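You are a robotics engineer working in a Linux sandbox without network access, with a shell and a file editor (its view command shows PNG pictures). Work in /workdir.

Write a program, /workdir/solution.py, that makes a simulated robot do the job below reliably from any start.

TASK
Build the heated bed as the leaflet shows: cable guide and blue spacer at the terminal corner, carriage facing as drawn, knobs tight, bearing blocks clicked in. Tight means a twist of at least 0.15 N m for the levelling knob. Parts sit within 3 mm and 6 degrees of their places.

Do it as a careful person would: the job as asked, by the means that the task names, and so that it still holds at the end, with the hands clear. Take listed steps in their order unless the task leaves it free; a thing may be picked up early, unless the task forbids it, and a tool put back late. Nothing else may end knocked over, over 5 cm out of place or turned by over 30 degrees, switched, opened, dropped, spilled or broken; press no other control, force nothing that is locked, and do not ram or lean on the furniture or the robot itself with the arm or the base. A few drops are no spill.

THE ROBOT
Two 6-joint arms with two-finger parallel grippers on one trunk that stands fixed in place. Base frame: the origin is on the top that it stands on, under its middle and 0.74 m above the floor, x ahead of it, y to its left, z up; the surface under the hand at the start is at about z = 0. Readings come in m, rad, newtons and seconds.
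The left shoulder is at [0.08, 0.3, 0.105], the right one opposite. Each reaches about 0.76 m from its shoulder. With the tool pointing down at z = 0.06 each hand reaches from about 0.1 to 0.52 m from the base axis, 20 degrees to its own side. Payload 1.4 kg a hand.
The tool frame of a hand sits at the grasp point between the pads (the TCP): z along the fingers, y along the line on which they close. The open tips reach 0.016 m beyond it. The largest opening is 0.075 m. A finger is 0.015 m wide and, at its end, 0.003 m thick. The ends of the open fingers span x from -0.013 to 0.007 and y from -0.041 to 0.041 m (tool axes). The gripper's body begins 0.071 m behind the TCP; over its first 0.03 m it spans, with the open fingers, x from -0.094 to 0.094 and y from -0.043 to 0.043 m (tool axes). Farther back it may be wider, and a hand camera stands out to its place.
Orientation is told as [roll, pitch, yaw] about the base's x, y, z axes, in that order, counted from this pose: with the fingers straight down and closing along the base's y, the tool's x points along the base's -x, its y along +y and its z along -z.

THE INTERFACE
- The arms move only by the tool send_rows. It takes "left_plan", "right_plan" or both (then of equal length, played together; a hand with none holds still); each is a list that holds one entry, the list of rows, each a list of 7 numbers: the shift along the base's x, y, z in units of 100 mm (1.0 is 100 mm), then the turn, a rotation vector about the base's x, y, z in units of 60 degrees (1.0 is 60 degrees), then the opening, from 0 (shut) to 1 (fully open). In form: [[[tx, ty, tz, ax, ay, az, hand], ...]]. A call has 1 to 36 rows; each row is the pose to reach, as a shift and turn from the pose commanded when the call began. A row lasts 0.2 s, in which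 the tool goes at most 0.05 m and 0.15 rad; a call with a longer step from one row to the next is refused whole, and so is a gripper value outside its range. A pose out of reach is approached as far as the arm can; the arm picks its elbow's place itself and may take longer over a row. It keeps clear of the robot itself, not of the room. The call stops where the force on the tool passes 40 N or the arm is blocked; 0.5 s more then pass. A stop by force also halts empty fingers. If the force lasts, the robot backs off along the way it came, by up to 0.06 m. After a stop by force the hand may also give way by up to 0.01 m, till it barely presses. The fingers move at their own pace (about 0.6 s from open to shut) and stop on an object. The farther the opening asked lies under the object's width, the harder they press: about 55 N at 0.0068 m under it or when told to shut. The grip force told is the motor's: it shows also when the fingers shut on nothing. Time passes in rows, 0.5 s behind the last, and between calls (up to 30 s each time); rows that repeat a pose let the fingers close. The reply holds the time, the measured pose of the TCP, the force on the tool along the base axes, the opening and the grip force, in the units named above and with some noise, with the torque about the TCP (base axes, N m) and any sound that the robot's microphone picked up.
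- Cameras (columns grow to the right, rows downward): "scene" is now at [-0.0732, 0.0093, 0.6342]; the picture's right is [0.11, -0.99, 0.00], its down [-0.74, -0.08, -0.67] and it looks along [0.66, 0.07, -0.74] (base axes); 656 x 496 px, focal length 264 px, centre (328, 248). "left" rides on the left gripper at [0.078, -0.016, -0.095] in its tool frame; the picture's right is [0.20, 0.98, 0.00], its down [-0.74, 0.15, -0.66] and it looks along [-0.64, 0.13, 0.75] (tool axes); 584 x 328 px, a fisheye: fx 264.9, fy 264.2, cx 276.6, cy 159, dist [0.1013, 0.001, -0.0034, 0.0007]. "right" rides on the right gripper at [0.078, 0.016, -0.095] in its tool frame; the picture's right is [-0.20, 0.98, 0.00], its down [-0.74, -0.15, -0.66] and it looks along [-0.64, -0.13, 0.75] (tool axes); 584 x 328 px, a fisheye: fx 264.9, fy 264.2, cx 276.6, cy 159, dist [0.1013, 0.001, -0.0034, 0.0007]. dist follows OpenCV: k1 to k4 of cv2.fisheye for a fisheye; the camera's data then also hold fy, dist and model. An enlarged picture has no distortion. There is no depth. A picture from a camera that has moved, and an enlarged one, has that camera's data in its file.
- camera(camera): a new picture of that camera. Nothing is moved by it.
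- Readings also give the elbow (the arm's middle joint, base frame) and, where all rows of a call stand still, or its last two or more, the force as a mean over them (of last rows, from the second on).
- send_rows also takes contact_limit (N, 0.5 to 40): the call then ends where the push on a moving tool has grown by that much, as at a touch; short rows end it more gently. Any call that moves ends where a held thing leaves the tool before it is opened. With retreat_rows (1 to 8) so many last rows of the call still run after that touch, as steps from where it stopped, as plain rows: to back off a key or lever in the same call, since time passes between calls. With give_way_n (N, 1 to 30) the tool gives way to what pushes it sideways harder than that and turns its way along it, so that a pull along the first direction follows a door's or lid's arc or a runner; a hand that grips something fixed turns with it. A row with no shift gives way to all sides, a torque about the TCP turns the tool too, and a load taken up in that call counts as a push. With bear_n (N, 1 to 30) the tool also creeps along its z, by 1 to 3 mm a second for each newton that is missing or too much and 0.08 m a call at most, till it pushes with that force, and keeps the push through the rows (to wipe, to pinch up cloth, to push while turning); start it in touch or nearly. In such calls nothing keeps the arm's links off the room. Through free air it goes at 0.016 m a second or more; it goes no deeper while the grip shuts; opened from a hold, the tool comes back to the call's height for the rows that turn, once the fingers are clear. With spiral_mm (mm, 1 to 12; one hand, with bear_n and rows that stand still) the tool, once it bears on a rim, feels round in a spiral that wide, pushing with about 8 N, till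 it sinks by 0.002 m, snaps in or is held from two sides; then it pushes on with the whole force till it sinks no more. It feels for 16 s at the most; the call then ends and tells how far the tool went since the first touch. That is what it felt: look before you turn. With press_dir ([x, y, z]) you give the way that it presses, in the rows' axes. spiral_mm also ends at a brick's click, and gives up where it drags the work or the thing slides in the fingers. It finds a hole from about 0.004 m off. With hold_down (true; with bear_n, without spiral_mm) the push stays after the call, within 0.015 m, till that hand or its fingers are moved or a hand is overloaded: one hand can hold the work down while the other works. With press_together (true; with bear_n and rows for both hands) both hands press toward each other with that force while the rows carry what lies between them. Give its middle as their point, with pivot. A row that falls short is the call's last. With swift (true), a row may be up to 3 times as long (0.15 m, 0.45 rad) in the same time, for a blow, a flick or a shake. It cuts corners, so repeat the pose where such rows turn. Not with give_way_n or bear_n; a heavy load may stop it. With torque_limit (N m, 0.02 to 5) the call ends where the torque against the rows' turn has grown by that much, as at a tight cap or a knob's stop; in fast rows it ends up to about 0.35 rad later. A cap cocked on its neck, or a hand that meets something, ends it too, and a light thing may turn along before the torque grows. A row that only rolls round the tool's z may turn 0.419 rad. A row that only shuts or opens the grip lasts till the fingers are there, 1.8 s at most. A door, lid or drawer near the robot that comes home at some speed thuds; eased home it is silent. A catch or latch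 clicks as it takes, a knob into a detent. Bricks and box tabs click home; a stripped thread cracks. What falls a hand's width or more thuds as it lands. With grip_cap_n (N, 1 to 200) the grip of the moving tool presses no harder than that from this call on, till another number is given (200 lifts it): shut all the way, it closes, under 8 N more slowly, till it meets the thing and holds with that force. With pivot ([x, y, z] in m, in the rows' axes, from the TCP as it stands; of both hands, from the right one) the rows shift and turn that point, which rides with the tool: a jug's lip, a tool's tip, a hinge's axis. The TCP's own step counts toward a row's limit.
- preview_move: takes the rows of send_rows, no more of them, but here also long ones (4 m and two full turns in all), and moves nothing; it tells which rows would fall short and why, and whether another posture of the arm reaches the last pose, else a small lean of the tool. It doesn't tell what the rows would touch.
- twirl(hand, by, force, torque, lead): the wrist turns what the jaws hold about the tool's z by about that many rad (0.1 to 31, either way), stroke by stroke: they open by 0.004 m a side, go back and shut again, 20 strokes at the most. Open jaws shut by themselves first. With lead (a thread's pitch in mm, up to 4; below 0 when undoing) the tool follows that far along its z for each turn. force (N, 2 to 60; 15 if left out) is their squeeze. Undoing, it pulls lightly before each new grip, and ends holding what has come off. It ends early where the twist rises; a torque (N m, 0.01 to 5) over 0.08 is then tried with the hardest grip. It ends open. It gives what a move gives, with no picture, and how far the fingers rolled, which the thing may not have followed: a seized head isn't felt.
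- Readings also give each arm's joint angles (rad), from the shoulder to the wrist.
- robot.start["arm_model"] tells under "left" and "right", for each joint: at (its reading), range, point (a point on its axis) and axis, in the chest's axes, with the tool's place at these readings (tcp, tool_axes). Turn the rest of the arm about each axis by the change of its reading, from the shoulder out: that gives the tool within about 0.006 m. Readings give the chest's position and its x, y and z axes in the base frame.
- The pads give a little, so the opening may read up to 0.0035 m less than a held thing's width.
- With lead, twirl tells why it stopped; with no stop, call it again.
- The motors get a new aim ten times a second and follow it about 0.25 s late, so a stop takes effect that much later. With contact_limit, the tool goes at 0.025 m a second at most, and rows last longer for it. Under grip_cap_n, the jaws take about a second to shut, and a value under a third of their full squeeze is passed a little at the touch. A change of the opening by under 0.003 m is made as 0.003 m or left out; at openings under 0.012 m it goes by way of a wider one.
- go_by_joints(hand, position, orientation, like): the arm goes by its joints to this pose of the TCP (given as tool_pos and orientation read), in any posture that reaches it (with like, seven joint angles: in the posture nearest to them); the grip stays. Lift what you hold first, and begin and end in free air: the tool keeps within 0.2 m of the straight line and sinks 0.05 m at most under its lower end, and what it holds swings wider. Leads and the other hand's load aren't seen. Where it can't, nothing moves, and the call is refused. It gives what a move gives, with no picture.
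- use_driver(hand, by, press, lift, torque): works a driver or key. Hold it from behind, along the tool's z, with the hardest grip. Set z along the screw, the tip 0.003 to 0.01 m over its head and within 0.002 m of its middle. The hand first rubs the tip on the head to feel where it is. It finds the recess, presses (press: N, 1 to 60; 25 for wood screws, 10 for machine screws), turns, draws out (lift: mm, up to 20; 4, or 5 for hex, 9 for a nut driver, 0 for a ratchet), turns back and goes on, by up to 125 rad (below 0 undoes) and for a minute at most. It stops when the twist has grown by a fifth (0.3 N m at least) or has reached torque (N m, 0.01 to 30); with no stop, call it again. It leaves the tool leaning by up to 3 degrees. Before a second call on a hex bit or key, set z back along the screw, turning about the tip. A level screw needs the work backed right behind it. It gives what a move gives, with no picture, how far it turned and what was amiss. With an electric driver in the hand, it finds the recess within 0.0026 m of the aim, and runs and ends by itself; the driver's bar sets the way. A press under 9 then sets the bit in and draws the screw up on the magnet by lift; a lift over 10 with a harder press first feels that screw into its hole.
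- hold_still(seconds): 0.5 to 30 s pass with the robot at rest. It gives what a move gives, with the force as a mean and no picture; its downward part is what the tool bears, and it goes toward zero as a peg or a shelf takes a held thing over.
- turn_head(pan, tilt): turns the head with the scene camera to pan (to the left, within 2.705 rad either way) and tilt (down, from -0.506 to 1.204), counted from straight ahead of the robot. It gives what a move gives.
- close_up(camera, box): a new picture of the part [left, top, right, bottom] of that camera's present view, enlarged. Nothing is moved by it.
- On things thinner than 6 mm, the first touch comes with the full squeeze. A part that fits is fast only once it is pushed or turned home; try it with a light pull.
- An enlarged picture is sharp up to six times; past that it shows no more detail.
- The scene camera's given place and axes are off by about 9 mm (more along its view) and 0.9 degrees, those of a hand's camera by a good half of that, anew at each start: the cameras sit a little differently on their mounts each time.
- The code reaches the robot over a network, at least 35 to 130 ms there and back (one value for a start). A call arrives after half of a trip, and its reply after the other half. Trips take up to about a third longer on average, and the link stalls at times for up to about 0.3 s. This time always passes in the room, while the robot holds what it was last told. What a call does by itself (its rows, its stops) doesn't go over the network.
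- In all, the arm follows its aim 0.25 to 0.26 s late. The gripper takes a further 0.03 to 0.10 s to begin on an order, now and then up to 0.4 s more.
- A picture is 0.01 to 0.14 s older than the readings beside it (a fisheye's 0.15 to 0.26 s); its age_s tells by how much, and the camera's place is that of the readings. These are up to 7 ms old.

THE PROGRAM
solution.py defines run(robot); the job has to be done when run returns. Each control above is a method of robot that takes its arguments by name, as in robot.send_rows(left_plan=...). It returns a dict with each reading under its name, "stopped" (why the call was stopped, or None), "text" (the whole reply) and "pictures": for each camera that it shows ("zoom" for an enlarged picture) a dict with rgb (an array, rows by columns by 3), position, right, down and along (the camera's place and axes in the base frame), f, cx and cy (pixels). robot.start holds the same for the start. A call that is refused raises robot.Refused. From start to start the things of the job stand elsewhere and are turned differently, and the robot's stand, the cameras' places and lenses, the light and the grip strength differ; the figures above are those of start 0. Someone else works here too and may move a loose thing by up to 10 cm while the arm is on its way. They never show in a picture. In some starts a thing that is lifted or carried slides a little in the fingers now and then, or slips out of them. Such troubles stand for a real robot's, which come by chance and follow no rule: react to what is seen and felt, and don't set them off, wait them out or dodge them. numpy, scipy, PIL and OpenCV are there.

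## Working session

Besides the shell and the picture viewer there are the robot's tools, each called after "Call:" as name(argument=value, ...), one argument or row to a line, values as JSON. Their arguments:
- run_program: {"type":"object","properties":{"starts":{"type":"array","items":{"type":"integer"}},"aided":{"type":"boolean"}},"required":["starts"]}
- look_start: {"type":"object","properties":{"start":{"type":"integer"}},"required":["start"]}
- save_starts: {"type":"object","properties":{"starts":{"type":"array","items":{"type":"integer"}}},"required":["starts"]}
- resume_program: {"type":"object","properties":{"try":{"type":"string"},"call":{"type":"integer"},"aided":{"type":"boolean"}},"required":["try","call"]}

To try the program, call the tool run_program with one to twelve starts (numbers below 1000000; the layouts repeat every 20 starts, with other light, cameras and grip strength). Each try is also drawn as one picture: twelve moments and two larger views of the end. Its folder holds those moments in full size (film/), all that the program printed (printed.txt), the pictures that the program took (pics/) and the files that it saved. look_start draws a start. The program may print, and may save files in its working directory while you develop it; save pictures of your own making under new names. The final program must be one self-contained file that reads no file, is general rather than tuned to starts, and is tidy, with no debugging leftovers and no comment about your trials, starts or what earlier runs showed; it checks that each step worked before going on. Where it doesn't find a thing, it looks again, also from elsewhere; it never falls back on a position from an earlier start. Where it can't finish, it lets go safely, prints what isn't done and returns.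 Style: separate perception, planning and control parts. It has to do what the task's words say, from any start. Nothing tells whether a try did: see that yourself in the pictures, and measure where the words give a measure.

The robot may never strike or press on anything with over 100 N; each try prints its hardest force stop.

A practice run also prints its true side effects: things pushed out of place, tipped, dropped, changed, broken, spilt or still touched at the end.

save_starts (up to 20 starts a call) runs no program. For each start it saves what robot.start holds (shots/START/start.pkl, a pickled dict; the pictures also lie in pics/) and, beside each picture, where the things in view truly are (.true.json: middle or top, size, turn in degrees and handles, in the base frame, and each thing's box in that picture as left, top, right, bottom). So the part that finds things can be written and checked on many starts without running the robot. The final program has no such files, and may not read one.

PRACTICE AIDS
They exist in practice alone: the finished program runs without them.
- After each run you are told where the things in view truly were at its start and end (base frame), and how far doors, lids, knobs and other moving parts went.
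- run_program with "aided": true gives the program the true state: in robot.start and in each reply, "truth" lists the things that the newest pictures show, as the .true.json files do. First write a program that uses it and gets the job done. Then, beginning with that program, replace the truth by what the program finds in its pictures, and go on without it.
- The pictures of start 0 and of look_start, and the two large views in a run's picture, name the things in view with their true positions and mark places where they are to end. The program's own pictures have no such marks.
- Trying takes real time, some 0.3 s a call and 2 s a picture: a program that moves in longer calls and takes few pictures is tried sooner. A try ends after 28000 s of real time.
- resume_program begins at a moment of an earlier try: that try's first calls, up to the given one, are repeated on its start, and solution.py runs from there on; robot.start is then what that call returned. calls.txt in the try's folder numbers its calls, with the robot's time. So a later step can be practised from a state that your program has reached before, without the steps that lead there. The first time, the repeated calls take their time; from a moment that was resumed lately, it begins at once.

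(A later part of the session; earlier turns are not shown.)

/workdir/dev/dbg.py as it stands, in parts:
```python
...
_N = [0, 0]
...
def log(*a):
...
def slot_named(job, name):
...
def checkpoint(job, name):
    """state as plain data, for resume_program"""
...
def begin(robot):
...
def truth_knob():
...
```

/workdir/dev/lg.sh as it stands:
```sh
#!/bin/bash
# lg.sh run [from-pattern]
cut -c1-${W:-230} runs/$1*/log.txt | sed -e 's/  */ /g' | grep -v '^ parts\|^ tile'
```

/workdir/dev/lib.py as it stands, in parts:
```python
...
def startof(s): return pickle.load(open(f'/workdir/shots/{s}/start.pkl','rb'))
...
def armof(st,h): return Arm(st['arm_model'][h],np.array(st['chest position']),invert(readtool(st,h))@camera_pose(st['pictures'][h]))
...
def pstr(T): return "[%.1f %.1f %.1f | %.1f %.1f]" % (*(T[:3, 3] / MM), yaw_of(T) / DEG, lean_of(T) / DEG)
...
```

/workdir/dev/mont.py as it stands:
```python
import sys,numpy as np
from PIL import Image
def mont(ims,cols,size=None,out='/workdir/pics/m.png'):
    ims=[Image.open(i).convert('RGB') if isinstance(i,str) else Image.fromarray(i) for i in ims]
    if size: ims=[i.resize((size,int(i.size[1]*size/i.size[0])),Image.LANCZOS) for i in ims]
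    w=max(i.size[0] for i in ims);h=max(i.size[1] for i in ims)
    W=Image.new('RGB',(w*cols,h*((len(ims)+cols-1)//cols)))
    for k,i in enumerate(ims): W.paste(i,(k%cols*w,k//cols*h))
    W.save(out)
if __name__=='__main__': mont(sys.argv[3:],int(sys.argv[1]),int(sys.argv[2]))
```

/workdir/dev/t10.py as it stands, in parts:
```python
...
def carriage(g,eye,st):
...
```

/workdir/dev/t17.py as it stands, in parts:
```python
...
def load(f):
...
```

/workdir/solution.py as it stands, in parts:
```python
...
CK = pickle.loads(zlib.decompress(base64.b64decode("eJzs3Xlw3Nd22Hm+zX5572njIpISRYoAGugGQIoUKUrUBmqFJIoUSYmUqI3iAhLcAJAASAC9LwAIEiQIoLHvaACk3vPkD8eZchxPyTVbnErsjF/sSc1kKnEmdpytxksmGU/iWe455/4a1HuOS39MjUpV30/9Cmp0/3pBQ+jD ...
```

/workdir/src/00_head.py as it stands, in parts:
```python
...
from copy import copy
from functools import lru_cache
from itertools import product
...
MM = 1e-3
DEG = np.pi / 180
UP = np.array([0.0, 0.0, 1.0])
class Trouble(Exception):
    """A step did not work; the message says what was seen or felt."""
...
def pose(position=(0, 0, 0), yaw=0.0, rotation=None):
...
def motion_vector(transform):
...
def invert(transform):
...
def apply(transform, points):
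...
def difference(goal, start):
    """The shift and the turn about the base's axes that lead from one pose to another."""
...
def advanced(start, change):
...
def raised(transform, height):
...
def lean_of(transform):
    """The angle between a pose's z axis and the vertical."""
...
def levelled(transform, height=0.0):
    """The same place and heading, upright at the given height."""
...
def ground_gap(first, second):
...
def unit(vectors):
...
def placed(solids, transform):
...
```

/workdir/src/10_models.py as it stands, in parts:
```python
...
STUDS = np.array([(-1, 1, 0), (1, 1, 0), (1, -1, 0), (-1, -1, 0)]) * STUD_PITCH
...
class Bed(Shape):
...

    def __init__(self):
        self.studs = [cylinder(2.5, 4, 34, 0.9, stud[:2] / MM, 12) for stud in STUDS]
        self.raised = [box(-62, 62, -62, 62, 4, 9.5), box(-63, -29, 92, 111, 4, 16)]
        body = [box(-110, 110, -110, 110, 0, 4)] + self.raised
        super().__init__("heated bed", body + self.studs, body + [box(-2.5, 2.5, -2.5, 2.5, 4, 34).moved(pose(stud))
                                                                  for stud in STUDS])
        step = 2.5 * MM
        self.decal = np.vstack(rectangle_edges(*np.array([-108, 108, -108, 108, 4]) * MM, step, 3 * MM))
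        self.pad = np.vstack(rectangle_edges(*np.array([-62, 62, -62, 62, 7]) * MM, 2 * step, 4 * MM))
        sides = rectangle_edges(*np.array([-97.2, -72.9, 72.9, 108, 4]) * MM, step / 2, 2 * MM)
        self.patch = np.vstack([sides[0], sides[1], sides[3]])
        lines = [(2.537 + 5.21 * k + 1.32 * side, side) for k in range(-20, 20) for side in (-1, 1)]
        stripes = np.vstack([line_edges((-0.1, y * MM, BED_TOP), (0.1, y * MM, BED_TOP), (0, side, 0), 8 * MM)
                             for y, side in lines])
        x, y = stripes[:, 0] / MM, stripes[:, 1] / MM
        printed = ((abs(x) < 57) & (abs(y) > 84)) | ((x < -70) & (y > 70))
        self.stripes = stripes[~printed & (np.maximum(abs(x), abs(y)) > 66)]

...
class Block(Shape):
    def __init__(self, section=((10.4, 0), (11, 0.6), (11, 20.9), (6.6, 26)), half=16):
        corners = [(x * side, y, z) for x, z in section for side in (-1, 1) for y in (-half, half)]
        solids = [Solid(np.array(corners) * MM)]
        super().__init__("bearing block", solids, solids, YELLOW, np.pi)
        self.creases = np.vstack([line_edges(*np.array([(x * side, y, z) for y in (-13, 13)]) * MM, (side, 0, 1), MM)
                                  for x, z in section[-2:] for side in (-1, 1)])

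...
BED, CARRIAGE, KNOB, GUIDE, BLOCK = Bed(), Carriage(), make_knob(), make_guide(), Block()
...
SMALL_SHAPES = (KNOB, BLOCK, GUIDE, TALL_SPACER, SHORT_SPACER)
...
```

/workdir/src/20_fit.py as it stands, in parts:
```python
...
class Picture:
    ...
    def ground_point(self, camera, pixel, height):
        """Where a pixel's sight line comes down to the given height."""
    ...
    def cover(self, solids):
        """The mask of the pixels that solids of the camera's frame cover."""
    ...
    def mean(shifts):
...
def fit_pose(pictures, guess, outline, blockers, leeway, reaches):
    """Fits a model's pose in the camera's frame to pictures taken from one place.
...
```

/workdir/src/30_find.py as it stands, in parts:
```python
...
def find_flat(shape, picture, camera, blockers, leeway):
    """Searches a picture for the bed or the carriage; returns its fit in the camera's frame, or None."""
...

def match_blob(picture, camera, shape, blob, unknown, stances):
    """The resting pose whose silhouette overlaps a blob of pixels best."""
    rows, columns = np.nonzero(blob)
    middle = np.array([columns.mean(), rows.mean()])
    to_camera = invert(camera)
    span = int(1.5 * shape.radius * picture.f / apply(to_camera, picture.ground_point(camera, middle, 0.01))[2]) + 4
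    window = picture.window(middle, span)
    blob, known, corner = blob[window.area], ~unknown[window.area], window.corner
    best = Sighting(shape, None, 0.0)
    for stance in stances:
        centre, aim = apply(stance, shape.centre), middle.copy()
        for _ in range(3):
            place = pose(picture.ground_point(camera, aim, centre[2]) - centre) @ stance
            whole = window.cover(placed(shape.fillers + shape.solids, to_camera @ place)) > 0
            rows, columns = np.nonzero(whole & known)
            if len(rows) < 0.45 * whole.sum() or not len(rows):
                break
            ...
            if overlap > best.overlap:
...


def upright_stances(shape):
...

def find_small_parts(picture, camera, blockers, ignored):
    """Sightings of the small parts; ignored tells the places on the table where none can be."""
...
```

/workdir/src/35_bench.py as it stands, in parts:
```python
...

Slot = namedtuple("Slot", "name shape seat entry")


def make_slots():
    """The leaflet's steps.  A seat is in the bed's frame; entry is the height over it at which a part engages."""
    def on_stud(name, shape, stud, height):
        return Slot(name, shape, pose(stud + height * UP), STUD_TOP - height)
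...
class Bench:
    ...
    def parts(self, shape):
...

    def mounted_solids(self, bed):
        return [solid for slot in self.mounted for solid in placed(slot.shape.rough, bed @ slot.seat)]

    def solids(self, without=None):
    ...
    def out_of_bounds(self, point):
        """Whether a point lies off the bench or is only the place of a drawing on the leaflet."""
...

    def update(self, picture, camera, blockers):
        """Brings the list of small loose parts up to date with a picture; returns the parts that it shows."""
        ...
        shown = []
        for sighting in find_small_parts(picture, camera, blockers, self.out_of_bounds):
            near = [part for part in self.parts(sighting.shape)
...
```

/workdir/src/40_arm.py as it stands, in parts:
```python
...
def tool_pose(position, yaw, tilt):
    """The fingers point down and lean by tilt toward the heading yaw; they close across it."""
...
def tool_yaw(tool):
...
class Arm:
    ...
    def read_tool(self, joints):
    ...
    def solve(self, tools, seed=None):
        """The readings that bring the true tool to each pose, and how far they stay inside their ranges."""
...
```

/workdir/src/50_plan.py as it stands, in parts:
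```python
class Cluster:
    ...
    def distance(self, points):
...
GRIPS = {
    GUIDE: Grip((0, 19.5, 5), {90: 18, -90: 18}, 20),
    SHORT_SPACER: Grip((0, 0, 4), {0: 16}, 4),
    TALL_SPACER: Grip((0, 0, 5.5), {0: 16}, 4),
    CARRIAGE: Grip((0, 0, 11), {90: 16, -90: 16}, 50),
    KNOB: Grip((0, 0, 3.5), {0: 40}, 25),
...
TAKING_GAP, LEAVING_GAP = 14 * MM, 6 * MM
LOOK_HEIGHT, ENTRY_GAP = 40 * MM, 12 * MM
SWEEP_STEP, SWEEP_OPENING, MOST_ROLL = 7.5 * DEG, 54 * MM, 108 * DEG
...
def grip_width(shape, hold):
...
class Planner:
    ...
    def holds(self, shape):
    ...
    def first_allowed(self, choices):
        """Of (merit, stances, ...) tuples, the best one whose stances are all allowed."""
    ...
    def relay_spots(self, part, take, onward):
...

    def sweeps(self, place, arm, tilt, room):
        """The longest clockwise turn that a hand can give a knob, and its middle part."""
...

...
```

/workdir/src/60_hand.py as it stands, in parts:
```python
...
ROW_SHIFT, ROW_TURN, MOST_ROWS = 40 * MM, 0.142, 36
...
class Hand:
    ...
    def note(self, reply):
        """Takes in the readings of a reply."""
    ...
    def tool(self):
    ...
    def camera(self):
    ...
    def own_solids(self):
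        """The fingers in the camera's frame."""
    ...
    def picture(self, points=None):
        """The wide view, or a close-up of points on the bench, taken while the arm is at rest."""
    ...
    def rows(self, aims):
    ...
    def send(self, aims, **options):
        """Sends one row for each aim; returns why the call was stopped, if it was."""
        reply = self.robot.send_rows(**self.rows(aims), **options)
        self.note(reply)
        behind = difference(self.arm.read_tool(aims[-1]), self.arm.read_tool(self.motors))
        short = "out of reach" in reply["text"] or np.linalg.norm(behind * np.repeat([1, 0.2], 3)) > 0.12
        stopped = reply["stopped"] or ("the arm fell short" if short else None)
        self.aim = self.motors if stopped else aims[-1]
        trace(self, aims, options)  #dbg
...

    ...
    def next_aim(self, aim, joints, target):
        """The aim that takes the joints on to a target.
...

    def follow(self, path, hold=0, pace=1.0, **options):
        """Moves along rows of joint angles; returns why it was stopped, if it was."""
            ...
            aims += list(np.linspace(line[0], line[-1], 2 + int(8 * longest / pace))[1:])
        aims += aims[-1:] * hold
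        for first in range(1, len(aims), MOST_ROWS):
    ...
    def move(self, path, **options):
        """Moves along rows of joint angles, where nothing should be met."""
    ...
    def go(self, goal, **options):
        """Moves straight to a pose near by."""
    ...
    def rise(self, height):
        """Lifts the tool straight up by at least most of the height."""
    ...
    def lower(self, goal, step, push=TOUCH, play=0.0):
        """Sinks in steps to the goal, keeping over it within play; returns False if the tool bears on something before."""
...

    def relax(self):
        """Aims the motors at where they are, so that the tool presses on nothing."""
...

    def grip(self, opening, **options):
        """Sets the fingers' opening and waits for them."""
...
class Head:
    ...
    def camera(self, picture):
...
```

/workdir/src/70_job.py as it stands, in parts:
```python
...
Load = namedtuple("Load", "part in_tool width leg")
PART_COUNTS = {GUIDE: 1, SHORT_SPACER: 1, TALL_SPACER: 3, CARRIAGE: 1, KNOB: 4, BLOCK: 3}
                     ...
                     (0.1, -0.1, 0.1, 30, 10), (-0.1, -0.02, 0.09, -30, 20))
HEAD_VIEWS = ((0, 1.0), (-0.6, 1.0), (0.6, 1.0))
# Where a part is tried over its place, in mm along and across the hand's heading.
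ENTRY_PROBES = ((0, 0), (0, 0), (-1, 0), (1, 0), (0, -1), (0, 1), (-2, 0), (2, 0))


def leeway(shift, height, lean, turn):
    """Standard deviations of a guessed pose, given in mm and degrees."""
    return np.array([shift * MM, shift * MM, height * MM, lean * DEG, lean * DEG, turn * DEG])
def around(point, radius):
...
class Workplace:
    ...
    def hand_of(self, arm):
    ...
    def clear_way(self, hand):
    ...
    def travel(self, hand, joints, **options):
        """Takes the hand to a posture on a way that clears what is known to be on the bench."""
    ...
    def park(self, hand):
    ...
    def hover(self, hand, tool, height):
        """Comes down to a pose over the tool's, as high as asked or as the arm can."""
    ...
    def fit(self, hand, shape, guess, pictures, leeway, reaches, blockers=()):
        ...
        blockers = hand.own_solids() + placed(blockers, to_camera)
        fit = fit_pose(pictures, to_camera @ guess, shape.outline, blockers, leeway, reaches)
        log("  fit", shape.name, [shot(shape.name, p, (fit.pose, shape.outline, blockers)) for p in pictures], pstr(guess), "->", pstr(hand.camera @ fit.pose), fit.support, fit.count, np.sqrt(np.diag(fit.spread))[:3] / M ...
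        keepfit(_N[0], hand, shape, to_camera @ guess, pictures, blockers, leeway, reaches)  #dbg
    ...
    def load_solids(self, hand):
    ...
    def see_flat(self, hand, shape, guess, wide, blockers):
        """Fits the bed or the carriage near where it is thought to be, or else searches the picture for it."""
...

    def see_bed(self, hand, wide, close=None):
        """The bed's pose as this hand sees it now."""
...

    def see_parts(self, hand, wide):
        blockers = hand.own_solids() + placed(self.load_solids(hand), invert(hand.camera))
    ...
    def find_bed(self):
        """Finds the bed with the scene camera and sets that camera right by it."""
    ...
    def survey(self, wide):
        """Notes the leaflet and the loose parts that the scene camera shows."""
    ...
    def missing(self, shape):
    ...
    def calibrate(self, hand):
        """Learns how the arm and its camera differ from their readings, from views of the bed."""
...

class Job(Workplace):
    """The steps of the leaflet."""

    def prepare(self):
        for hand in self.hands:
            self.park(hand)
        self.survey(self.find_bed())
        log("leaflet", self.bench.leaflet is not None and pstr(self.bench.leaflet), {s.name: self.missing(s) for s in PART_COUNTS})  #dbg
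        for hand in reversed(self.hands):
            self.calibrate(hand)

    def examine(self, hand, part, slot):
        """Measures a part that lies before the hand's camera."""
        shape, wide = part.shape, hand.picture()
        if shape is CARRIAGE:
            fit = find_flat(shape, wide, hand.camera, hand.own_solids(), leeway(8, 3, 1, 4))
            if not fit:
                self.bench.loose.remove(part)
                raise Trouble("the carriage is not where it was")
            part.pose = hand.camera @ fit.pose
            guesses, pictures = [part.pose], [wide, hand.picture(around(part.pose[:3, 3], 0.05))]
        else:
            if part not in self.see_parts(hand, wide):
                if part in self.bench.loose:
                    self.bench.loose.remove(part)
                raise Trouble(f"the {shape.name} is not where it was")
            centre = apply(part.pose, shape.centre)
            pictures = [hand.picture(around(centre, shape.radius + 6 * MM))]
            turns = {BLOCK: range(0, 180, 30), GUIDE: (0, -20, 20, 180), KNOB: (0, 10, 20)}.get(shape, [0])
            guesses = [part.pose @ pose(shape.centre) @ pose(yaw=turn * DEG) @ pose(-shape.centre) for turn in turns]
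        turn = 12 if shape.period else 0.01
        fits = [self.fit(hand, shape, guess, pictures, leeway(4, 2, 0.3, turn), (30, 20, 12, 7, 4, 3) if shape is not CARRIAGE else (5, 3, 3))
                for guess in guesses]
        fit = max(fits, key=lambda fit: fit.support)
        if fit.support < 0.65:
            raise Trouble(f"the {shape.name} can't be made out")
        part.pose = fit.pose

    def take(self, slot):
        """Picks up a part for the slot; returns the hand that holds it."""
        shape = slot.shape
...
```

```bash
cd /workdir && python3 - <<'EOF'
s=open('src/10_models.py').read()
s=s.replace('''    def __init__(self, section=((10.4, 0), (11, 0.6), (11, 20.9), (6.6, 26)), half=16):
        corners = [(x * side, y, z) for x, z in section for side in (-1, 1) for y in (-half, half)]
''','''    def __init__(self):
        section = ((10.3, 0), (11, 0.7), (11, 21), (7, 26))
        corners = [(x * side, y, z) for x, z in section for side in (-1, 1) for y in (-16, 16)]
''')
open('src/10_models.py','w').write(s)

s=open('src/30_find.py').read()
s=s.replace('''def match_blob(picture, camera, shape, blob, unknown, stances):
    """The resting pose whose silhouette overlaps a blob of pixels best."""''','''def match_blob(picture, camera, shape, blob, unknown, stances):
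    """Of the stances, shifted sideways, the one whose silhouette overlaps a blob of pixels best."""''')
s=s.replace('''            place = pose(picture.ground_point(camera, aim, centre[2]) - centre) @ stance
''','''            place = pose(picture.ground_point(camera, aim, centre[2]) - centre) @ stance
''')
a=s.index('def find_small_parts')
s=s[:a]+'''def find_small_parts(picture, camera, blockers, floor_under):
    """Sightings of the small parts.

    floor_under(shape, sight) gives the height of what a part rests on that is
    seen along a sight line (a function of height), or None where none can be.
    """
    unknown = cv2.dilate(picture.cover(blockers), np.ones((5, 5), np.uint8)) > 0
    sightings = []
    for shape in SMALL_SHAPES:
        mask = ((shape.colour(picture.rgb) > 0.5) & ~unknown).astype(np.uint8)
        count, labels, boxes, middles = cv2.connectedComponentsWithStats(mask)
        for label in range(1, count):
            sight = partial(picture.ground_point, camera, middles[label])
            radius = shape.radius * picture.f / np.linalg.norm(sight(shape.centre[2]) - camera[:3, 3])
            if radius < 4 or boxes[label, cv2.CC_STAT_AREA] < 0.3 * radius ** 2:
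                continue
            floor = floor_under(shape, sight)
            if floor is None:
                continue
            blob = np.zeros(mask.shape, np.uint8)
            contours = cv2.findContours((labels == label).astype(np.uint8), cv2.RETR_EXTERNAL, cv2.CHAIN_APPROX_SIMPLE)
            blob = cv2.drawContours(blob, contours[0], -1, 1, cv2.FILLED) > 0
            stances = [raised(stance, floor) for stance in upright_stances(shape)]
            sighting = match_blob(picture, camera, shape, blob, unknown, stances)
            if sighting.overlap > 0.5:
                sightings.append(sighting)
                unknown = unknown | blob
    return sightings
'''
open('src/30_find.py','w').write(s)

s=open('src/00_head.py').read()
s=s.replace("from functools import lru_cache","from functools import lru_cache, partial")
open('src/00_head.py','w').write(s)

s=open('src/35_bench.py').read()
s=s.replace('''    def update(self, picture, camera, blockers):''','''    def floors(self):
        """The slabs on which a dropped part may come to rest, the highest first."""
        slabs = placed(BED.rough[:2], self.bed)
        for place in ([part.pose for part in self.parts(CARRIAGE)]
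                      + [self.bed @ slot.seat for slot in self.mounted if slot.shape is CARRIAGE]):
            slabs += placed(CARRIAGE.rough[:3], place)
        return sorted(slabs, key=lambda slab: -slab.centre[2])

    def floor_under(self, shape, sight):
        """The height on which a part rests that is seen along a sight line, or None if no loose one can be there."""
        for slot in self.mounted:
            centre = apply(self.bed @ slot.seat, shape.centre)
            if slot.shape is shape and np.linalg.norm(sight(centre[2]) - centre) < shape.radius:
                return None
        for slab in self.floors():
            top = slab.corners[:, 2].max()
            if slab.distance(np.r_[sight(top + shape.centre[2])[:2], slab.centre[2]]) < 0:
                return top
        return None if self.out_of_bounds(sight(shape.centre[2])) else 0.0

    def update(self, picture, camera, blockers):''')
s=s.replace("find_small_parts(picture, camera, blockers, self.out_of_bounds)","find_small_parts(picture, camera, blockers, self.floor_under)")
open('src/35_bench.py','w').write(s)

s=open('src/60_hand.py').read()
s=s.replace('''        reply = self.robot.send_rows(**self.rows(aims), **options)
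        self.note(reply)
''','''        try:
            reply = self.robot.send_rows(**self.rows(aims), **options)
        except self.robot.Refused as refusal:
            raise Trouble(f"the {self.side} hand's move was refused: {refusal}") from refusal
        self.note(reply)
''')
a=s.index('    def relax(self):');b=s.index('    def grip(self')
s=s[:a]+'''    def press(self, goal, push):
        """Presses down harder and harder, keeping the goal's bearing; returns whether something clicked."""
        for _ in range(25):
            miss = difference(goal, self.tool)
            aside = miss[:2] - unit(miss[:2]) * min(MM, np.linalg.norm(miss[:2]))
            target = advanced(self.tool, np.r_[aside, -6 * MM, miss[3:]])
            stopped = self.send([self.aim + self.arm.postures(target, self.joints)[0] - self.joints])
            if "heard" in self.reply:
                return True
            if stopped or self.force[2] > push:
                break
        return False

    def relax(self):
        """Aims the motors at where they are, so that the tool presses on nothing."""
        self.send(self.line(self.aim, self.motors + self.sag, 0.6))

'''+s[b:]
a=s.index('    def follow(self');b=s.index('        aims += aims[-1:] * hold')
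s=s[:a]+'''    def line(self, start, end, pace):
        """The aims, one for each row, on the way from one aim to another."""
        probe = self.arm.read_tool(np.linspace(start, end, 9))
        steps = np.array([difference(b, a) for a, b in zip(probe, probe[1:])])
        longest = np.maximum(np.linalg.norm(steps[:, :3], axis=1) / ROW_SHIFT,
                             np.linalg.norm(steps[:, 3:], axis=1) / ROW_TURN).max()
        return list(np.linspace(start, end, 2 + int(8 * longest / pace))[1:])

    def follow(self, path, hold=0, pace=1.0, **options):
        """Moves along rows of joint angles; returns why it was stopped, if it was."""
        aims = [self.aim]
        for joints, target in zip([self.joints, *path], path):
            aims += self.line(aims[-1], self.next_aim(aims[-1], joints, target), pace)
'''+s[b:]
open('src/60_hand.py','w').write(s)

s=open('src/70_job.py').read()
a=s.index('class Job(Workplace):')
s=s[:a]+'''class Job(Workplace):
    """The steps of the leaflet."""

    def prepare(self):
        for hand in self.hands:
            self.park(hand)
        self.survey(self.find_bed())
        log("leaflet", self.bench.leaflet is not None and pstr(self.bench.leaflet), {s.name: self.missing(s) for s in PART_COUNTS})  #dbg
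        for hand in reversed(self.hands):
            self.calibrate(hand)
        self.search(lambda: not any(map(self.missing, PART_COUNTS)))

    def search(self, found):
        """Looks over the bench from one place after another, till found() holds."""
        for pan, tilt in HEAD_VIEWS:
            if found():
                return
            self.clear_way(None)
            self.head.turn(pan, tilt)
            self.survey(self.head.wide())
        for hand, swing in product(self.hands, SEARCH_SWINGS):
            if found():
                return
            self.clear_way(hand)
            self.travel(hand, self.posture(hand, -np.sign(hand.arm.foot[1]) * swing, 0.21, 0.15, 0, 0), hold=2)
            self.see_parts(hand, hand.picture())

    # Taking

    def examine(self, hand, part):
        """Measures a part that lies before the hand's camera; returns by how much it seems higher than it is."""
        shape, wide = part.shape, hand.picture()
        if shape is CARRIAGE:
            fit = find_flat(shape, wide, hand.camera, hand.own_solids(), leeway(8, 3, 1, 4))
            if not fit:
                self.bench.loose.remove(part)
                raise Trouble("the carriage is not where it was")
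            guesses, reaches = [hand.camera @ fit.pose], (5, 3, 3)
            pictures = [wide, hand.picture(around(guesses[0][:3, 3], 0.05))]
        else:
            if part not in self.see_parts(hand, wide):
                if part in self.bench.loose:
                    self.bench.loose.remove(part)
                raise Trouble(f"the {shape.name} is not where it was")
            turns = {BLOCK: range(0, 180, 30), GUIDE: (0, -20, 20, 180), KNOB: (0, 10, 20)}.get(shape, [0])
            guesses = [part.pose @ pose(shape.centre) @ pose(yaw=turn * DEG) @ pose(-shape.centre) for turn in turns]
            pictures, reaches = [hand.picture(around(apply(part.pose, shape.centre), shape.radius + 6 * MM))], WIDE_REACH
        fit = max((self.fit(hand, shape, guess, pictures, leeway(4, 2, 0.3, 12), reaches) for guess in guesses),
                  key=lambda fit: fit.support)
        if fit.support < 0.65:
            raise Trouble(f"the {shape.name} can't be made out")
        part.pose = levelled(fit.pose, part.pose[2, 3])
        return fit.pose[2, 3] - part.pose[2, 3]

    def approach(self, slot):
        """Brings a hand over a part for the slot; returns the hand, the leg and the error of its height."""
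        shape = slot.shape
        leg = self.planner.leg(self.bench.parts(shape), slot)
        for _ in range(3):
            hand = self.hand_of(leg.take.hold.arm)
            log("leg", slot.name, hand.side, leg.take.hold.yaw, leg.take.hold.tilt / DEG, pstr(leg.part.pose), "relay" if not leg.slot else "", pstr(leg.leave.place), leg.take.merit, leg.leave.merit)  #dbg
            hand.opening = grip_width(shape, leg.take.hold) + TAKING_GAP
            self.hover(hand, leg.take.tool, LOOK_HEIGHT)
            height = self.examine(hand, leg.part)
            leg = self.planner.leg([leg.part], slot, hand.tool)
            change = difference(leg.take.tool, hand.tool)
            if leg.take.hold.arm is hand.arm and np.linalg.norm(change[:2]) < 0.02 and np.linalg.norm(change[3:]) < 0.3:
                return hand, leg, height
        raise Trouble(f"no settled way to take the {shape.name}")

    def grasp(self, hand, leg, height):
        """Comes down on the leg's part and closes the fingers on it."""
        shape, place, goal = leg.part.shape, raised(leg.take.place, height), raised(leg.take.tool, height)
        width = grip_width(shape, leg.take.hold)
        hand.opening = width + TAKING_GAP
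        hand.go(raised(goal, shape.height - GRIPS[shape].point[2] * MM + 6 * MM))
        hand.centre(goal, 2 * MM, 3)
        if not hand.lower(raised(goal, MM), 8 * MM):
            raise Trouble(f"the fingers met something on their way to the {shape.name}")
        hand.centre(goal, MM, 3, slack=1.5 * MM)
        close = hand.picture(around(apply(place, shape.centre), min(shape.radius + 5 * MM, 0.05)))
        fit = self.fit(hand, shape, place, [close], leeway(2, 1.5, 0.3, 3), (20, 10, 5, 3))
        if fit.support < 0.55 or ground_gap(fit.pose, place) > 4 * MM:
            raise Trouble(f"the {shape.name} has moved")
        hand.grip(0, grip_cap_n=GRIPS[shape].squeeze)
        if not min(GRIPS[shape].widths.values()) * MM - 5 * MM < hand.width < width + 2 * MM:
            raise Trouble(f"the fingers did not close on the {shape.name}")
        in_tool = invert(hand.tool) @ fit.pose
        in_tool[1, 3] -= apply(in_tool, np.array(GRIPS[shape].point) * MM)[1]
        hand.load = Load(leg.part, in_tool, hand.width, leg)
        self.bench.loose.remove(leg.part)

    def see_load(self, hand, pictures):
        """Measures how the part lies in the fingers, in which it may have slid."""
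        shape, guess = hand.load.part.shape, hand.tool @ hand.load.in_tool
        fit = self.fit(hand, shape, guess, pictures, leeway(1, 0.7, 0.7, 4), (12, 6, 4, 3))
        if fit.support < 0.7:
            slid = [self.fit(hand, shape, raised(guess, -drop), pictures, leeway(3, 3, 5, 5), WIDE_REACH)
                    for drop in (0, 4 * MM)]
            fit = max([fit] + slid, key=lambda other: other.support + 0.1 * (other is fit))
        if fit.support < 0.4:
            raise Trouble(f"the {shape.name} is not seen in the fingers")
        log("  in tool", pstr(hand.load.in_tool), "->", pstr(invert(hand.tool) @ fit.pose), motion_vector(invert(guess) @ fit.pose) / np.repeat([MM, DEG], 3))  #dbg
        hand.load = hand.load._replace(in_tool=invert(hand.tool) @ fit.pose)

    def let_go(self, hand, height):
        hand.relax()
        hand.grip(grip_width(hand.load.part.shape, hand.load.leg.take.hold) + LEAVING_GAP)
        hand.load = None
        hand.rise(height)

    def put_down(self, hand, place):
        """Stands the held part on the table."""
        part = hand.load.part
        self.hover(hand, place @ invert(hand.load.in_tool), 12 * MM)
        centre = apply(hand.tool @ hand.load.in_tool, part.shape.centre)
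        self.see_load(hand, [hand.picture(around(centre, min(part.shape.radius + 5 * MM, 0.05)))])
        hand.lower(raised(place @ invert(hand.load.in_tool), -3 * MM), 3 * MM, 4.0)
        part.pose = levelled(hand.tool @ hand.load.in_tool)
        self.bench.loose.append(part)
        self.let_go(hand, part.shape.height + 5 * MM)

    # Mounting

    def sight(self, hand, slot, twin):
        """Measures the held part and the bed; returns the tool's pose for the part seated as its twin."""
        held = apply(hand.tool @ hand.load.in_tool, slot.shape.hull.corners)
        seat = apply(self.bench.bed, slot.seat[:3, 3])
        wide = hand.picture()
        if slot.shape is CARRIAGE:
            close = hand.picture(around(seat + 0.02 * UP, 0.06))
            self.see_load(hand, [wide, close])
        else:
            close = hand.picture(np.vstack([held, around(seat, 0.025)]))
            self.see_load(hand, [close])
        return self.see_bed(hand, wide, close) @ twin @ invert(hand.load.in_tool)

    def engage(self, hand, slot):
        """Lowers the part till it has entered its place; returns the tool's pose for the part seated."""
        twin = invert(self.bench.bed) @ hand.load.leg.leave.place
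        self.hover(hand, self.bench.bed @ twin @ invert(hand.load.in_tool), slot.entry + ENTRY_GAP)
        goal = self.sight(hand, slot, twin)
        for aside in ENTRY_PROBES:
            hand.go(raised(goal, slot.entry + 4 * MM), hold=1)
            goal = self.sight(hand, slot, twin)
            points = apply(hand.load.in_tool, STUDS if slot.shape is CARRIAGE else np.zeros(3))
            aim = pose(apply(pose(yaw=tool_yaw(goal)), np.r_[aside, 0] * MM)) @ goal
            ok = hand.centre(raised(aim, slot.entry + 2.5 * MM), 0.45 * MM, 6, points, 1.5 * MM)
            log("  centred", ok, ((apply(aim, points) - apply(hand.tool, points)) / MM).ravel())  #dbg
            if hand.lower(raised(aim, slot.entry - (2.6 if slot.shape is BLOCK else 3.2) * MM), 2 * MM):
                return goal
            log("  STALL", ((apply(aim, points) - apply(hand.tool, points)) / MM).ravel())  #dbg
            hand.rise(ENTRY_GAP)
        raise Trouble(f"the {slot.name} does not go on")

    def mount(self, hand, slot):
        """Sets the held part into its slot and lets go."""
        goal = self.engage(hand, slot)
        if slot.shape is BLOCK:
            clicked = hand.press(goal, CLICK_PUSH)
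            log("  pressed", clicked, difference(goal, hand.tool) / np.repeat([MM, DEG], 3))  #dbg
            if not clicked:
                hand.relax()
                raise Trouble(f"the {slot.name} does not click in")
        else:
            hand.lower(raised(goal, KNOB_TRAVEL if slot.shape is KNOB else -MM), 6 * MM, play=MM)
            log("  down", difference(goal, hand.tool) / np.repeat([MM, DEG], 3))  #dbg
        self.let_go(hand, slot.entry + 10 * MM)

    def seat_error(self, hand, slot):
        """How a part sits against its seat, as a shift and a turn, or None if it isn't seen there."""
        shape, wide = slot.shape, hand.picture()
        close = hand.picture(around(apply(self.bench.bed @ slot.seat, shape.centre), min(shape.radius + 15 * MM, 0.06)))
        bed = self.see_bed(hand, wide, close, [slot])
        seat, pictures = bed @ slot.seat, [wide, close] if shape is CARRIAGE else [close]
        guesses = [seat @ pose(KNOB_TRAVEL / 2 * UP, turn * DEG) for turn in (0, 10, 20)] if shape is KNOB else [seat]
        blockers = placed(BED.studs + BED.raised[1:], bed) + self.bench.mounted_solids(bed, slot)
        fit = max((self.fit(hand, shape, guess, pictures, leeway(1, 2, 1, 8), WIDE_REACH[1:], blockers)
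                   for guess in guesses), key=lambda fit: fit.support)
        log("  seat", slot.name, motion_vector(invert(seat) @ fit.pose) / np.repeat([MM, DEG], 3), fit.support)  #dbg
        return motion_vector(invert(seat) @ fit.pose) if fit.support > 0.5 else None

    def check_seat(self, hand, slot):
        """Notes the slot as filled if the hand's camera shows its part in it."""
        error = self.seat_error(hand, slot)
        if error is None or np.linalg.norm(error[:2]) > 4 * MM:
            raise Trouble(f"the {slot.name} is not seen in its place")
        if error[2] > (KNOB_TRAVEL if slot.shape is KNOB else 0) + 3.5 * MM:
            raise Trouble(f"the {slot.name} sits too high")
        self.bench.mounted.append(slot)

    # Screwing

    def see_knob(self, hand, place):
        """The middle of the underside of a knob that sits on its stud near this place."""
        close = hand.picture(around(place + KNOB.centre, 0.032))
        fit = max((self.fit(hand, KNOB, pose(place, turn * DEG), [close], leeway(3, 2, 0.5, 12), WIDE_REACH)
                   for turn in (0, 10, 20)), key=lambda fit: fit.support)
        if fit.support < 0.55:
            raise Trouble("the knob is not seen on its stud")
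        return fit.pose[:3, 3]

    def stroke(self, hand, tools, drift):
        """Grips a knob and turns it through the tool poses, ending shifted by drift; returns whether it got tight."""
        hand.grip(0, grip_cap_n=200)
        tools = tools.copy()
        tools[:, :3, 3] += np.linspace(hand.tool[:3, 3] - tools[0, :3, 3], drift, len(tools))
        postures, twists = hand.arm.postures(tools), []
        if hand.follow(postures[2::2], pace=2, swift=True, torque_limit=SEATING_TWIST):
            for posture in postures[np.argmin(abs(postures[:, 5] - hand.joints[5])) + 1:]:
                hand.send([posture + hand.sag])
                twists.append(hand.twist)
                if hand.twist > 2 * FIRM_TWIST or len(twists) > 2 and min(twists[-3:]) > FIRM_TWIST:
                    hand.relax()
                    return True
        return False

    def tighten(self, slot):
        """Screws a knob down, stroke by stroke, till it is tight on the carriage."""
        place = apply(self.bench.bed, slot.seat[:3, 3]) + KNOB_TRAVEL / 2 * UP
        sweep = self.planner.sweep(place)
        hand = self.hand_of(sweep.arm)
        log("sweep", hand.side, len(sweep.tools), lean_of(sweep.tools[0]) / DEG, sweep.merit)  #dbg
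        hand.opening = SWEEP_OPENING
        self.hover(hand, pose(place) @ sweep.tools[0], 20 * MM)
        place = home = self.see_knob(hand, place)
        hand.centre(pose(place) @ sweep.tools[0], 2 * MM, 3)
        advance = THREAD_PITCH * len(sweep.tools) * SWEEP_STEP / (2 * np.pi)
        for count in range(int(2.5 * KNOB_TRAVEL / advance)):
            tools = pose(place) @ sweep.tools
            hand.centre(tools[0], 2 * MM, 6, slack=2 * MM)
            log("stroke", count, place / MM, difference(tools[0], hand.tool) / np.repeat([MM, DEG], 3), truth_knob())  #dbg
            tight = self.stroke(hand, tools, np.r_[(home - place)[:2], -advance])
            hand.grip(SWEEP_OPENING)
            if tight:
                hand.rise(25 * MM)
                error = self.seat_error(hand, slot)
                if error is None or error[2] > 0.55 * KNOB_TRAVEL:
                    raise Trouble(f"the {slot.name} has stuck before it is down")
                return
            back = hand.arm.postures(tools[::3])
            hand.move(back[back[:, 5] < hand.joints[5]][::-1], hold=1, pace=3, swift=True)
            place = self.see_knob(hand, place)
        raise Trouble(f"the {slot.name} does not get tight")

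    # The whole

    def recover(self):
        """Empties the hands, lifts them and looks at what lies before them."""
        for hand in self.hands:
            if hand.parked:
                continue
            hand.relax()
            if hand.load and hand.width > hand.load.width - 3 * MM:
                hand.rise(35 * MM)
                self.put_down(hand, self.planner.spot_for(hand.load.part, hand.load.leg.take))
            else:
                hand.grip(max(hand.width + LEAVING_GAP, hand.opening))
                hand.load = None
                hand.rise(50 * MM)
            self.see_parts(hand, hand.picture())

    def fill(self, slot):
        """Fetches a part and mounts it, by way of other spots on the table if need be."""
        for _ in range(4):
            self.search(lambda: self.bench.parts(slot.shape))
            if not self.bench.parts(slot.shape):
                raise Trouble(f"no {slot.shape.name} is to be seen")
            hand, leg, height = self.approach(slot)
            self.grasp(hand, leg, height)
            hand.rise(18 * MM)
            checkpoint(self, "held " + slot.name)  #dbg
            if leg.slot:
                self.mount(hand, slot)
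                return self.check_seat(hand, slot)
            self.put_down(hand, leg.leave.place)
        raise Trouble(f"no hand gets the {slot.name} to its place")

    def persist(self, action, *arguments):
        """Tries an action several times, with a recovery after each trouble; returns whether it worked."""
        for _ in range(ATTEMPTS):
            try:
                action(*arguments)
                return True
            except Trouble as trouble:
                print(f"trouble: {trouble}")
                log("TROUBLE", action.__name__, trouble)  #dbg
                checkpoint(self, "trouble %d" % _N[1])  #dbg
            try:
                self.recover()
            except Trouble as trouble:
                print(f"trouble: {trouble}")
                log("TROUBLE in recovery", trouble)  #dbg
        return False

    def build(self):
        """Goes through the leaflet's steps; returns what is left undone."""
        undone = []
        for step in self.bench.steps:
            for slot in sorted(step, key=lambda slot: -(self.bench.bed @ slot.seat)[1, 3]):
                if slot in self.bench.mounted:  #dbg
                    continue  #dbg
                if not self.persist(self.fill, slot):
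                    return [slot.name for step in self.bench.steps for slot in step if slot not in self.bench.mounted]
                if slot.shape is KNOB and not self.persist(self.tighten, slot):
                    undone.append(f"{slot.name} tight")
                checkpoint(self, slot.name)  #dbg
        return undone
'''
s=s.replace('''HEAD_VIEWS = ((0, 1.0), (-0.6, 1.0), (0.6, 1.0))
''','''HEAD_VIEWS = ((0, 1.0), (-0.6, 1.0), (0.6, 1.0))
SEARCH_SWINGS = np.array([-70, -30, 10, 50]) * DEG
WIDE_REACH = (30, 20, 12, 7, 4, 3)
KNOB_TRAVEL, THREAD_PITCH = 4.5 * MM, 0.8 * MM
SEATING_TWIST, FIRM_TWIST, CLICK_PUSH = 0.2, 0.3, 34
ATTEMPTS = 8
''')
s=s.replace('''        fit = fit_pose(pictures, to_camera @ guess, shape.outline, blockers, leeway, reaches)
''','''        leeway = leeway * [1, 1, 1, 1, 1, 1 if shape.period else 0.001]
        fit = fit_pose(pictures, to_camera @ guess, shape.outline, blockers, leeway, reaches)
''')
a=s.index('    def see_bed(');b=s.index('    def see_parts(')
s=s[:a]+'''    def see_bed(self, hand, wide, close, filling=()):
        """The bed's pose as this hand sees it now; filling lists slots that may be filled already."""
        def blockers(bed):
            return (self.load_solids(hand) + self.bench.mounted_solids(bed)
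                    + [solid for slot in filling for solid in placed(slot.shape.rough, bed @ slot.seat)])

        fit = self.see_flat(hand, BED, self.bench.bed, wide, blockers(self.bench.bed))
        fit = self.fit(hand, BED, fit.pose, [wide, close], leeway(2, 2, 0.5, 1), (5, 3, 2), blockers(fit.pose))
        self.bench.bed = levelled(fit.pose)
        return fit.pose

'''+s[b:]
open('src/70_job.py','w').write(s)

s=open('src/35_bench.py').read()
s=s.replace('''    def mounted_solids(self, bed):
        return [solid for slot in self.mounted for solid in placed(slot.shape.rough, bed @ slot.seat)]
''','''    def mounted_solids(self, bed, without=None):
        return [solid for slot in self.mounted if slot is not without
                for solid in placed(slot.shape.rough, bed @ slot.seat)]
''')
s=s.replace('''Slot = namedtuple("Slot", "name shape seat entry")


def make_slots():
    """The leaflet's steps.  A seat is in the bed's frame; entry is the height over it at which a part engages."""
''','''class Slot:
    """The place of a part.  Its seat is in the bed's frame; entry is the height over it at which the part engages."""

    def __init__(self, name, shape, seat, entry):
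        self.name, self.shape, self.seat, self.entry = name, shape, seat, entry


def make_slots():
    """The leaflet's steps, each a list of slots that may be filled in any order."""
''')
open('src/35_bench.py','w').write(s)

s=open('src/50_plan.py').read()
s=s.replace('''    def sweeps(self, place, arm, tilt, room):''','''    def spot_for(self, part, take):
        """A place on the table where a hand can set down the part that it has taken."""
        best = self.first_allowed(self.relay_spots(part, take, take))
        if not best:
            raise Trouble(f"no room to put the {part.shape.name} down")
        return best[1][0].place

    def sweeps(self, place, arm, tilt, room):''')
open('src/50_plan.py','w').write(s)
EOF
cat > dev/x16.py <<'EOF'


def run(robot):
    job = begin(robot)
    try:
        if CK and "knob 1" in [s.name for s in job.bench.mounted] and len(job.bench.mounted) == 7:
            job.persist(job.tighten, slot_named(job, "knob 1"))
        print("undone", job.build())
        job.clear_way(None)
        checkpoint(job, "end")
    except Exception:
        log(traceback.format_exc())
        print("failed")
EOF
python3 dev/build.py dev/x16.py runs/030_start0/ck_knob_1.pkl
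```

```text
resume at call 398 of runs/030_start0
2178 lines
```

Call:
resume_program(
  try="030_start0",
  call=398,
  aided=true,
)

```text
start 0: the program ran to its end; ended at 355 s after 10 calls; force stops 0; side effects: none; picture: runs/038_start0/film.png
truly, at the start (base frame, m): heated bed middle [0.337, 0.079, 0.017], turned -98.0 degrees; cable guide middle [0.261, -0.076, 0.009], turned -102.0 degrees; short spacer middle [0.184, -0.162, 0.007], turned -26.0 degrees; tall spacer middle [0.236, -0.205, 0.009], turned 34.0 degrees; tall spacer middle [0.212, -0.121, 0.009], turned -67.0 degrees; tall spacer middle [0.301, -0.198, 0.009], turned 10.0 degrees; bed carriage middle [0.301, 0.373, 0.014], turned 91.0 degrees; levelling knob middle [0.306, -0.289, 0.007], turned -72.0 degrees; levelling knob middle [0.456, -0.113, 0.007], turned -100.0 degrees; levelling knob middle [0.389, -0.098, 0.007], turned -151.0 degrees; levelling knob middle [0.384, -0.204, 0.007], turned 29.0 degrees; bearing block middle [0.496, -0.182, 0.013], turned 165.0 degrees; bearing block middle [0.563, -0.173, 0.013], turned 79.0 degrees; bearing block middle [0.61, -0.293, 0.013], turned 43.0 degrees; leaflet middle [0.619, 0.09, 0.133], turned -90.0 degrees
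truly, at the end (base frame, m): heated bed middle [0.337, 0.08, 0.017], turned -98.0 degrees; cable guide middle [0.441, 0.151, 0.012], turned -99.0 degrees; short spacer middle [0.432, 0.153, 0.015], turned -41.0 degrees; tall spacer middle [0.241, 0.006, 0.013], turned 81.0 degrees; tall spacer middle [0.264, 0.175, 0.013], turned -108.0 degrees; tall spacer middle [0.41, -0.016, 0.013], turned 50.0 degrees; bed carriage middle [0.337, 0.08, 0.036], turned -98.0 degrees; levelling knob middle [0.306, -0.289, 0.007], turned -72.0 degrees; levelling knob middle [0.456, -0.113, 0.007], turned -100.0 degrees; levelling knob middle [0.432, 0.153, 0.037], turned 23.0 degrees; levelling knob middle [0.384, -0.204, 0.007], turned 29.0 degrees; bearing block middle [0.496, -0.182, 0.013], turned 165.0 degrees; bearing block middle [0.563, -0.173, 0.013], turned 79.0 degrees; bearing block middle [0.61, -0.293, 0.013], turned 43.0 degrees; leaflet middle [0.619, 0.09, 0.133], turned -90.0 degrees; filament guide middle [0.235, -0.802, 0.045], turned -90.0 degrees
failed
```

```bash
cd /workdir && W=250 bash dev/lg.sh 038 | grep -v '^ \.\|^ fit\|in tool' | cut -c1-220
```

```text
sweep left 29 172.00 3.58
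stroke 0 [439.69 130.46 29.94] [ 0.52 0.21 -1.5 0.21 0.08 -0.1 ] [('hea', [0.337, 0.079, 0.017], -98.0, 0), ('lev', [0.433, 0.152, 0.037], -128.0, 0)]
Traceback (most recent call last):
 File "solution.py", line 2169, in run
 job.persist(job.tighten, slot_named(job, "knob 1"))
 ~~~~~~~~~~~^^^^^^^^^^^^^^^^^^^^^^^^^^^^^^^^^^^^^^^^
 File "solution.py", line 1995, in persist
 action(*arguments)
 ~~~~~~^^^^^^^^^^^^
 File "solution.py", line 1954, in tighten
 hand.move(back[back[:, 5] < hand.joints[5]][::-1], hold=1, pace=3, swift=True)
 ~~~~~~~~~^^^^^^^^^^^^^^^^^^^^^^^^^^^^^^^^^^^^^^^^^^^^^^^^^^^^^^^^^^^^^^^^^^^^^
 File "solution.py", line 1424, in move
 stopped = self.follow(path, **options)
 File "solution.py", line 1419, in follow
 self.sag += 0.5 * (abs(target - joints) > 2 * DEG) * (target - self.joints)
 ^^^^^^
UnboundLocalError: cannot access local variable 'target' where it is not associated with a value
```

```bash
cd /workdir && W=330 bash dev/lg.sh 038 | head -16
```

```text
sweep left 29 172.00 3.58
 .400 t345.3 l n16 lag[-0.4 0.8 -0.7 0.9 0.7 0.3] at[441. 126.1 86.8] y82.5 F[-2.3 1. -1. ] w53.6/0 Tz-0.05 
 .401 t346.3 l n2 lag[-0.3 1. 0.3 -0.5 0.8 -0.4] at[440.3 127.8 71.2] y82.7 F[ 0.6 -0.2 1. ] w53.6/0 Tz-0.03 
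 fit knob ['d001'] [440.8 129.2 27.3 | 0.0 0.0] -> [439.7 130.5 29.9 | -7.8 0.5] 0.96 201 [0.02 0.06 0.07]
 fit knob ['d002'] [440.8 129.2 27.3 | 10.0 0.0] -> [439.7 130.5 29.9 | 22.3 0.5] 0.98 207 [0.03 0.06 0.07]
 fit knob ['d003'] [440.8 129.2 27.3 | 20.0 0.0] -> [439.7 130.5 29.9 | 22.3 0.5] 0.98 207 [0.03 0.06 0.07]
 .404 t347.7 l n1 lag[ 0.1 0.6 0.3 -0.6 0.7 -0.5] at[438.9 128.5 52.6] y82.6 F[ 5.5 -1.6 0.9] w53.6/0 Tz0.02 
stroke 0 [439.69 130.46 29.94] [ 0.52 0.21 -1.5 0.21 0.08 -0.1 ] [('hea', [0.337, 0.079, 0.017], -98.0, 0), ('lev', [0.433, 0.152, 0.037], -128.0, 0)]
 .405 t348.6 l n1 lag[ 0.1 0.6 0.1 -0.2 0.5 -0.5] at[439.5 128.1 51.8] y82.5 F[-0.2 0.2 1.3] w38.4/55 Tz0.00 {'grip_cap_n': 200} 
 .406 t352.8 l n14 lag[-0.3 -1.1 0.6 0.3 0.8 -0.7] at[441.2 133.7 51.7] y-126.9 F[ 1.3 -1.7 -1. ] w38.4/55 Tz0.07 {'swift': True, 'torque_limit': 0.2} 
 .407 t354.2 l n1 lag[-0.2 -1. 0.5 0.6 1. -0.8] at[440.7 133. 51.4] y-126.9 F[ 1.3 -0.3 0.4] w54.3/0 Tz0.02 
 .408 t355.0 l n1 lag[-0.2 -1. 0.5 0.6 1. -0.8] at[440.7 133. 51.4] y-126.9 F[0.7 0.3 0.3] w54.3/0 Tz-0.02 {'swift': True} 
Traceback (most recent call last):
 File "solution.py", line 2169, in run
 job.persist(job.tighten, slot_named(job, "knob 1"))
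 ~~~~~~~~~~~^^^^^^^^^^^^^^^^^^^^^^^^^^^^^^^^^^^^^^^^
```

```bash
cd /workdir && cat > /tmp/a.py <<'EOF'
import sys;sys.path.insert(0,'/workdir/dev')
from lib import *
for s in (0,7):
  st=startof(s)
  for h in ('right','left'):
    A=armof(st,h);print(h,A.axes.round(2).tolist(),A.foot,(A.limits/DEG).round().tolist(),A.home/DEG)
    tools=[tool_pose(A.foot+[.35*np.cos(w),.35*np.sin(w),.05],w+y,.2) for w in np.arange(-80,81,20)*DEG for y in (-1.7,0,1.7)]
    j,r=A.solve(tools);print((r>0).mean(),j[[0,1,2,-1]]/DEG)
EOF
python3 /tmp/a.py
```

```text
right [[0.0, 0.0, 1.0], [-0.01, 1.0, 0.0], [-0.01, 1.0, 0.0], [-0.01, 1.0, 0.0], [-1.0, -0.01, 0.04], [-0.04, 0.01, -1.0]] [ 0.06 -0.3   0.  ] [[-148.0, 173.0], [-88.0, 118.0], [2.0, 175.0], [-88.0, 88.0], [2.0, 178.0], [-118.0, 118.0]] [ 0.49 26.87 71.73 83.57 89.41  0.16]
1.0 [[-81.64  18.79  98.51  63.86 101.4   95.87]
 [-80.    17.85 100.12  50.57  90.    -0.  ]
 [-78.34  18.81  98.48  63.86  78.6  -95.86]
 [ 81.66  18.81  98.48  63.86  78.6  -95.86]]
left [[0.0, 0.0, -1.0], [0.01, 1.0, 0.0], [0.01, 1.0, 0.0], [0.01, 1.0, 0.0], [1.0, -0.01, -0.01], [0.01, 0.01, 1.0]] [0.06 0.3  0.  ] [[-148.0, 173.0], [-88.0, 118.0], [2.0, 175.0], [-88.0, 88.0], [2.0, 178.0], [-118.0, 118.0]] [ 0.52 25.32 73.52 81.57 89.23  0.64]
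1.0 [[ 81.63  18.81  98.5   63.86  78.6  -95.89]
 [ 80.    17.84 100.14  50.56  90.     0.01]
 [ 78.36  18.83  98.47  63.87 101.4   95.88]
 [-81.64  18.83  98.47  63.87 101.4   95.88]]
right [[0.0, 0.0, 1.0], [-0.01, 1.0, 0.0], [-0.01, 1.0, 0.0], [-0.01, 1.0, 0.0], [-1.0, -0.01, 0.03], [-0.03, 0.01, -1.0]] [ 0.06 -0.3   0.  ] [[-148.0, 173.0], [-88.0, 118.0], [2.0, 175.0], [-88.0, 88.0], [2.0, 178.0], [-118.0, 118.0]] [ 0.52 25.88 72.39 83.34 89.31  0.81]
1.0 [[-81.65  18.82  98.53  63.82 101.4   95.88]
 [-80.01  17.86 100.15  50.53  90.     0.  ]
 [-78.35  18.84  98.5   63.83  78.59 -95.86]
 [ 81.65  18.84  98.5   63.83  78.59 -95.86]]
left [[0.0, 0.0, -1.0], [0.01, 1.0, 0.0], [0.01, 1.0, 0.0], [0.01, 1.0, 0.0], [1.0, -0.01, -0.01], [0.01, 0.01, 1.0]] [0.06 0.3  0.  ] [[-148.0, 173.0], [-88.0, 118.0], [2.0, 175.0], [-88.0, 88.0], [2.0, 178.0], [-118.0, 118.0]] [ 0.46 25.26 74.32 81.08 89.45  0.77]
1.0 [[ 81.64  18.83  98.49  63.84  78.6  -95.88]
 [ 80.    17.85 100.15  50.54  90.01   0.  ]
 [ 78.36  18.83  98.5   63.84 101.41  95.88]
 [-81.64  18.83  98.5   63.84 101.41  95.88]]
```

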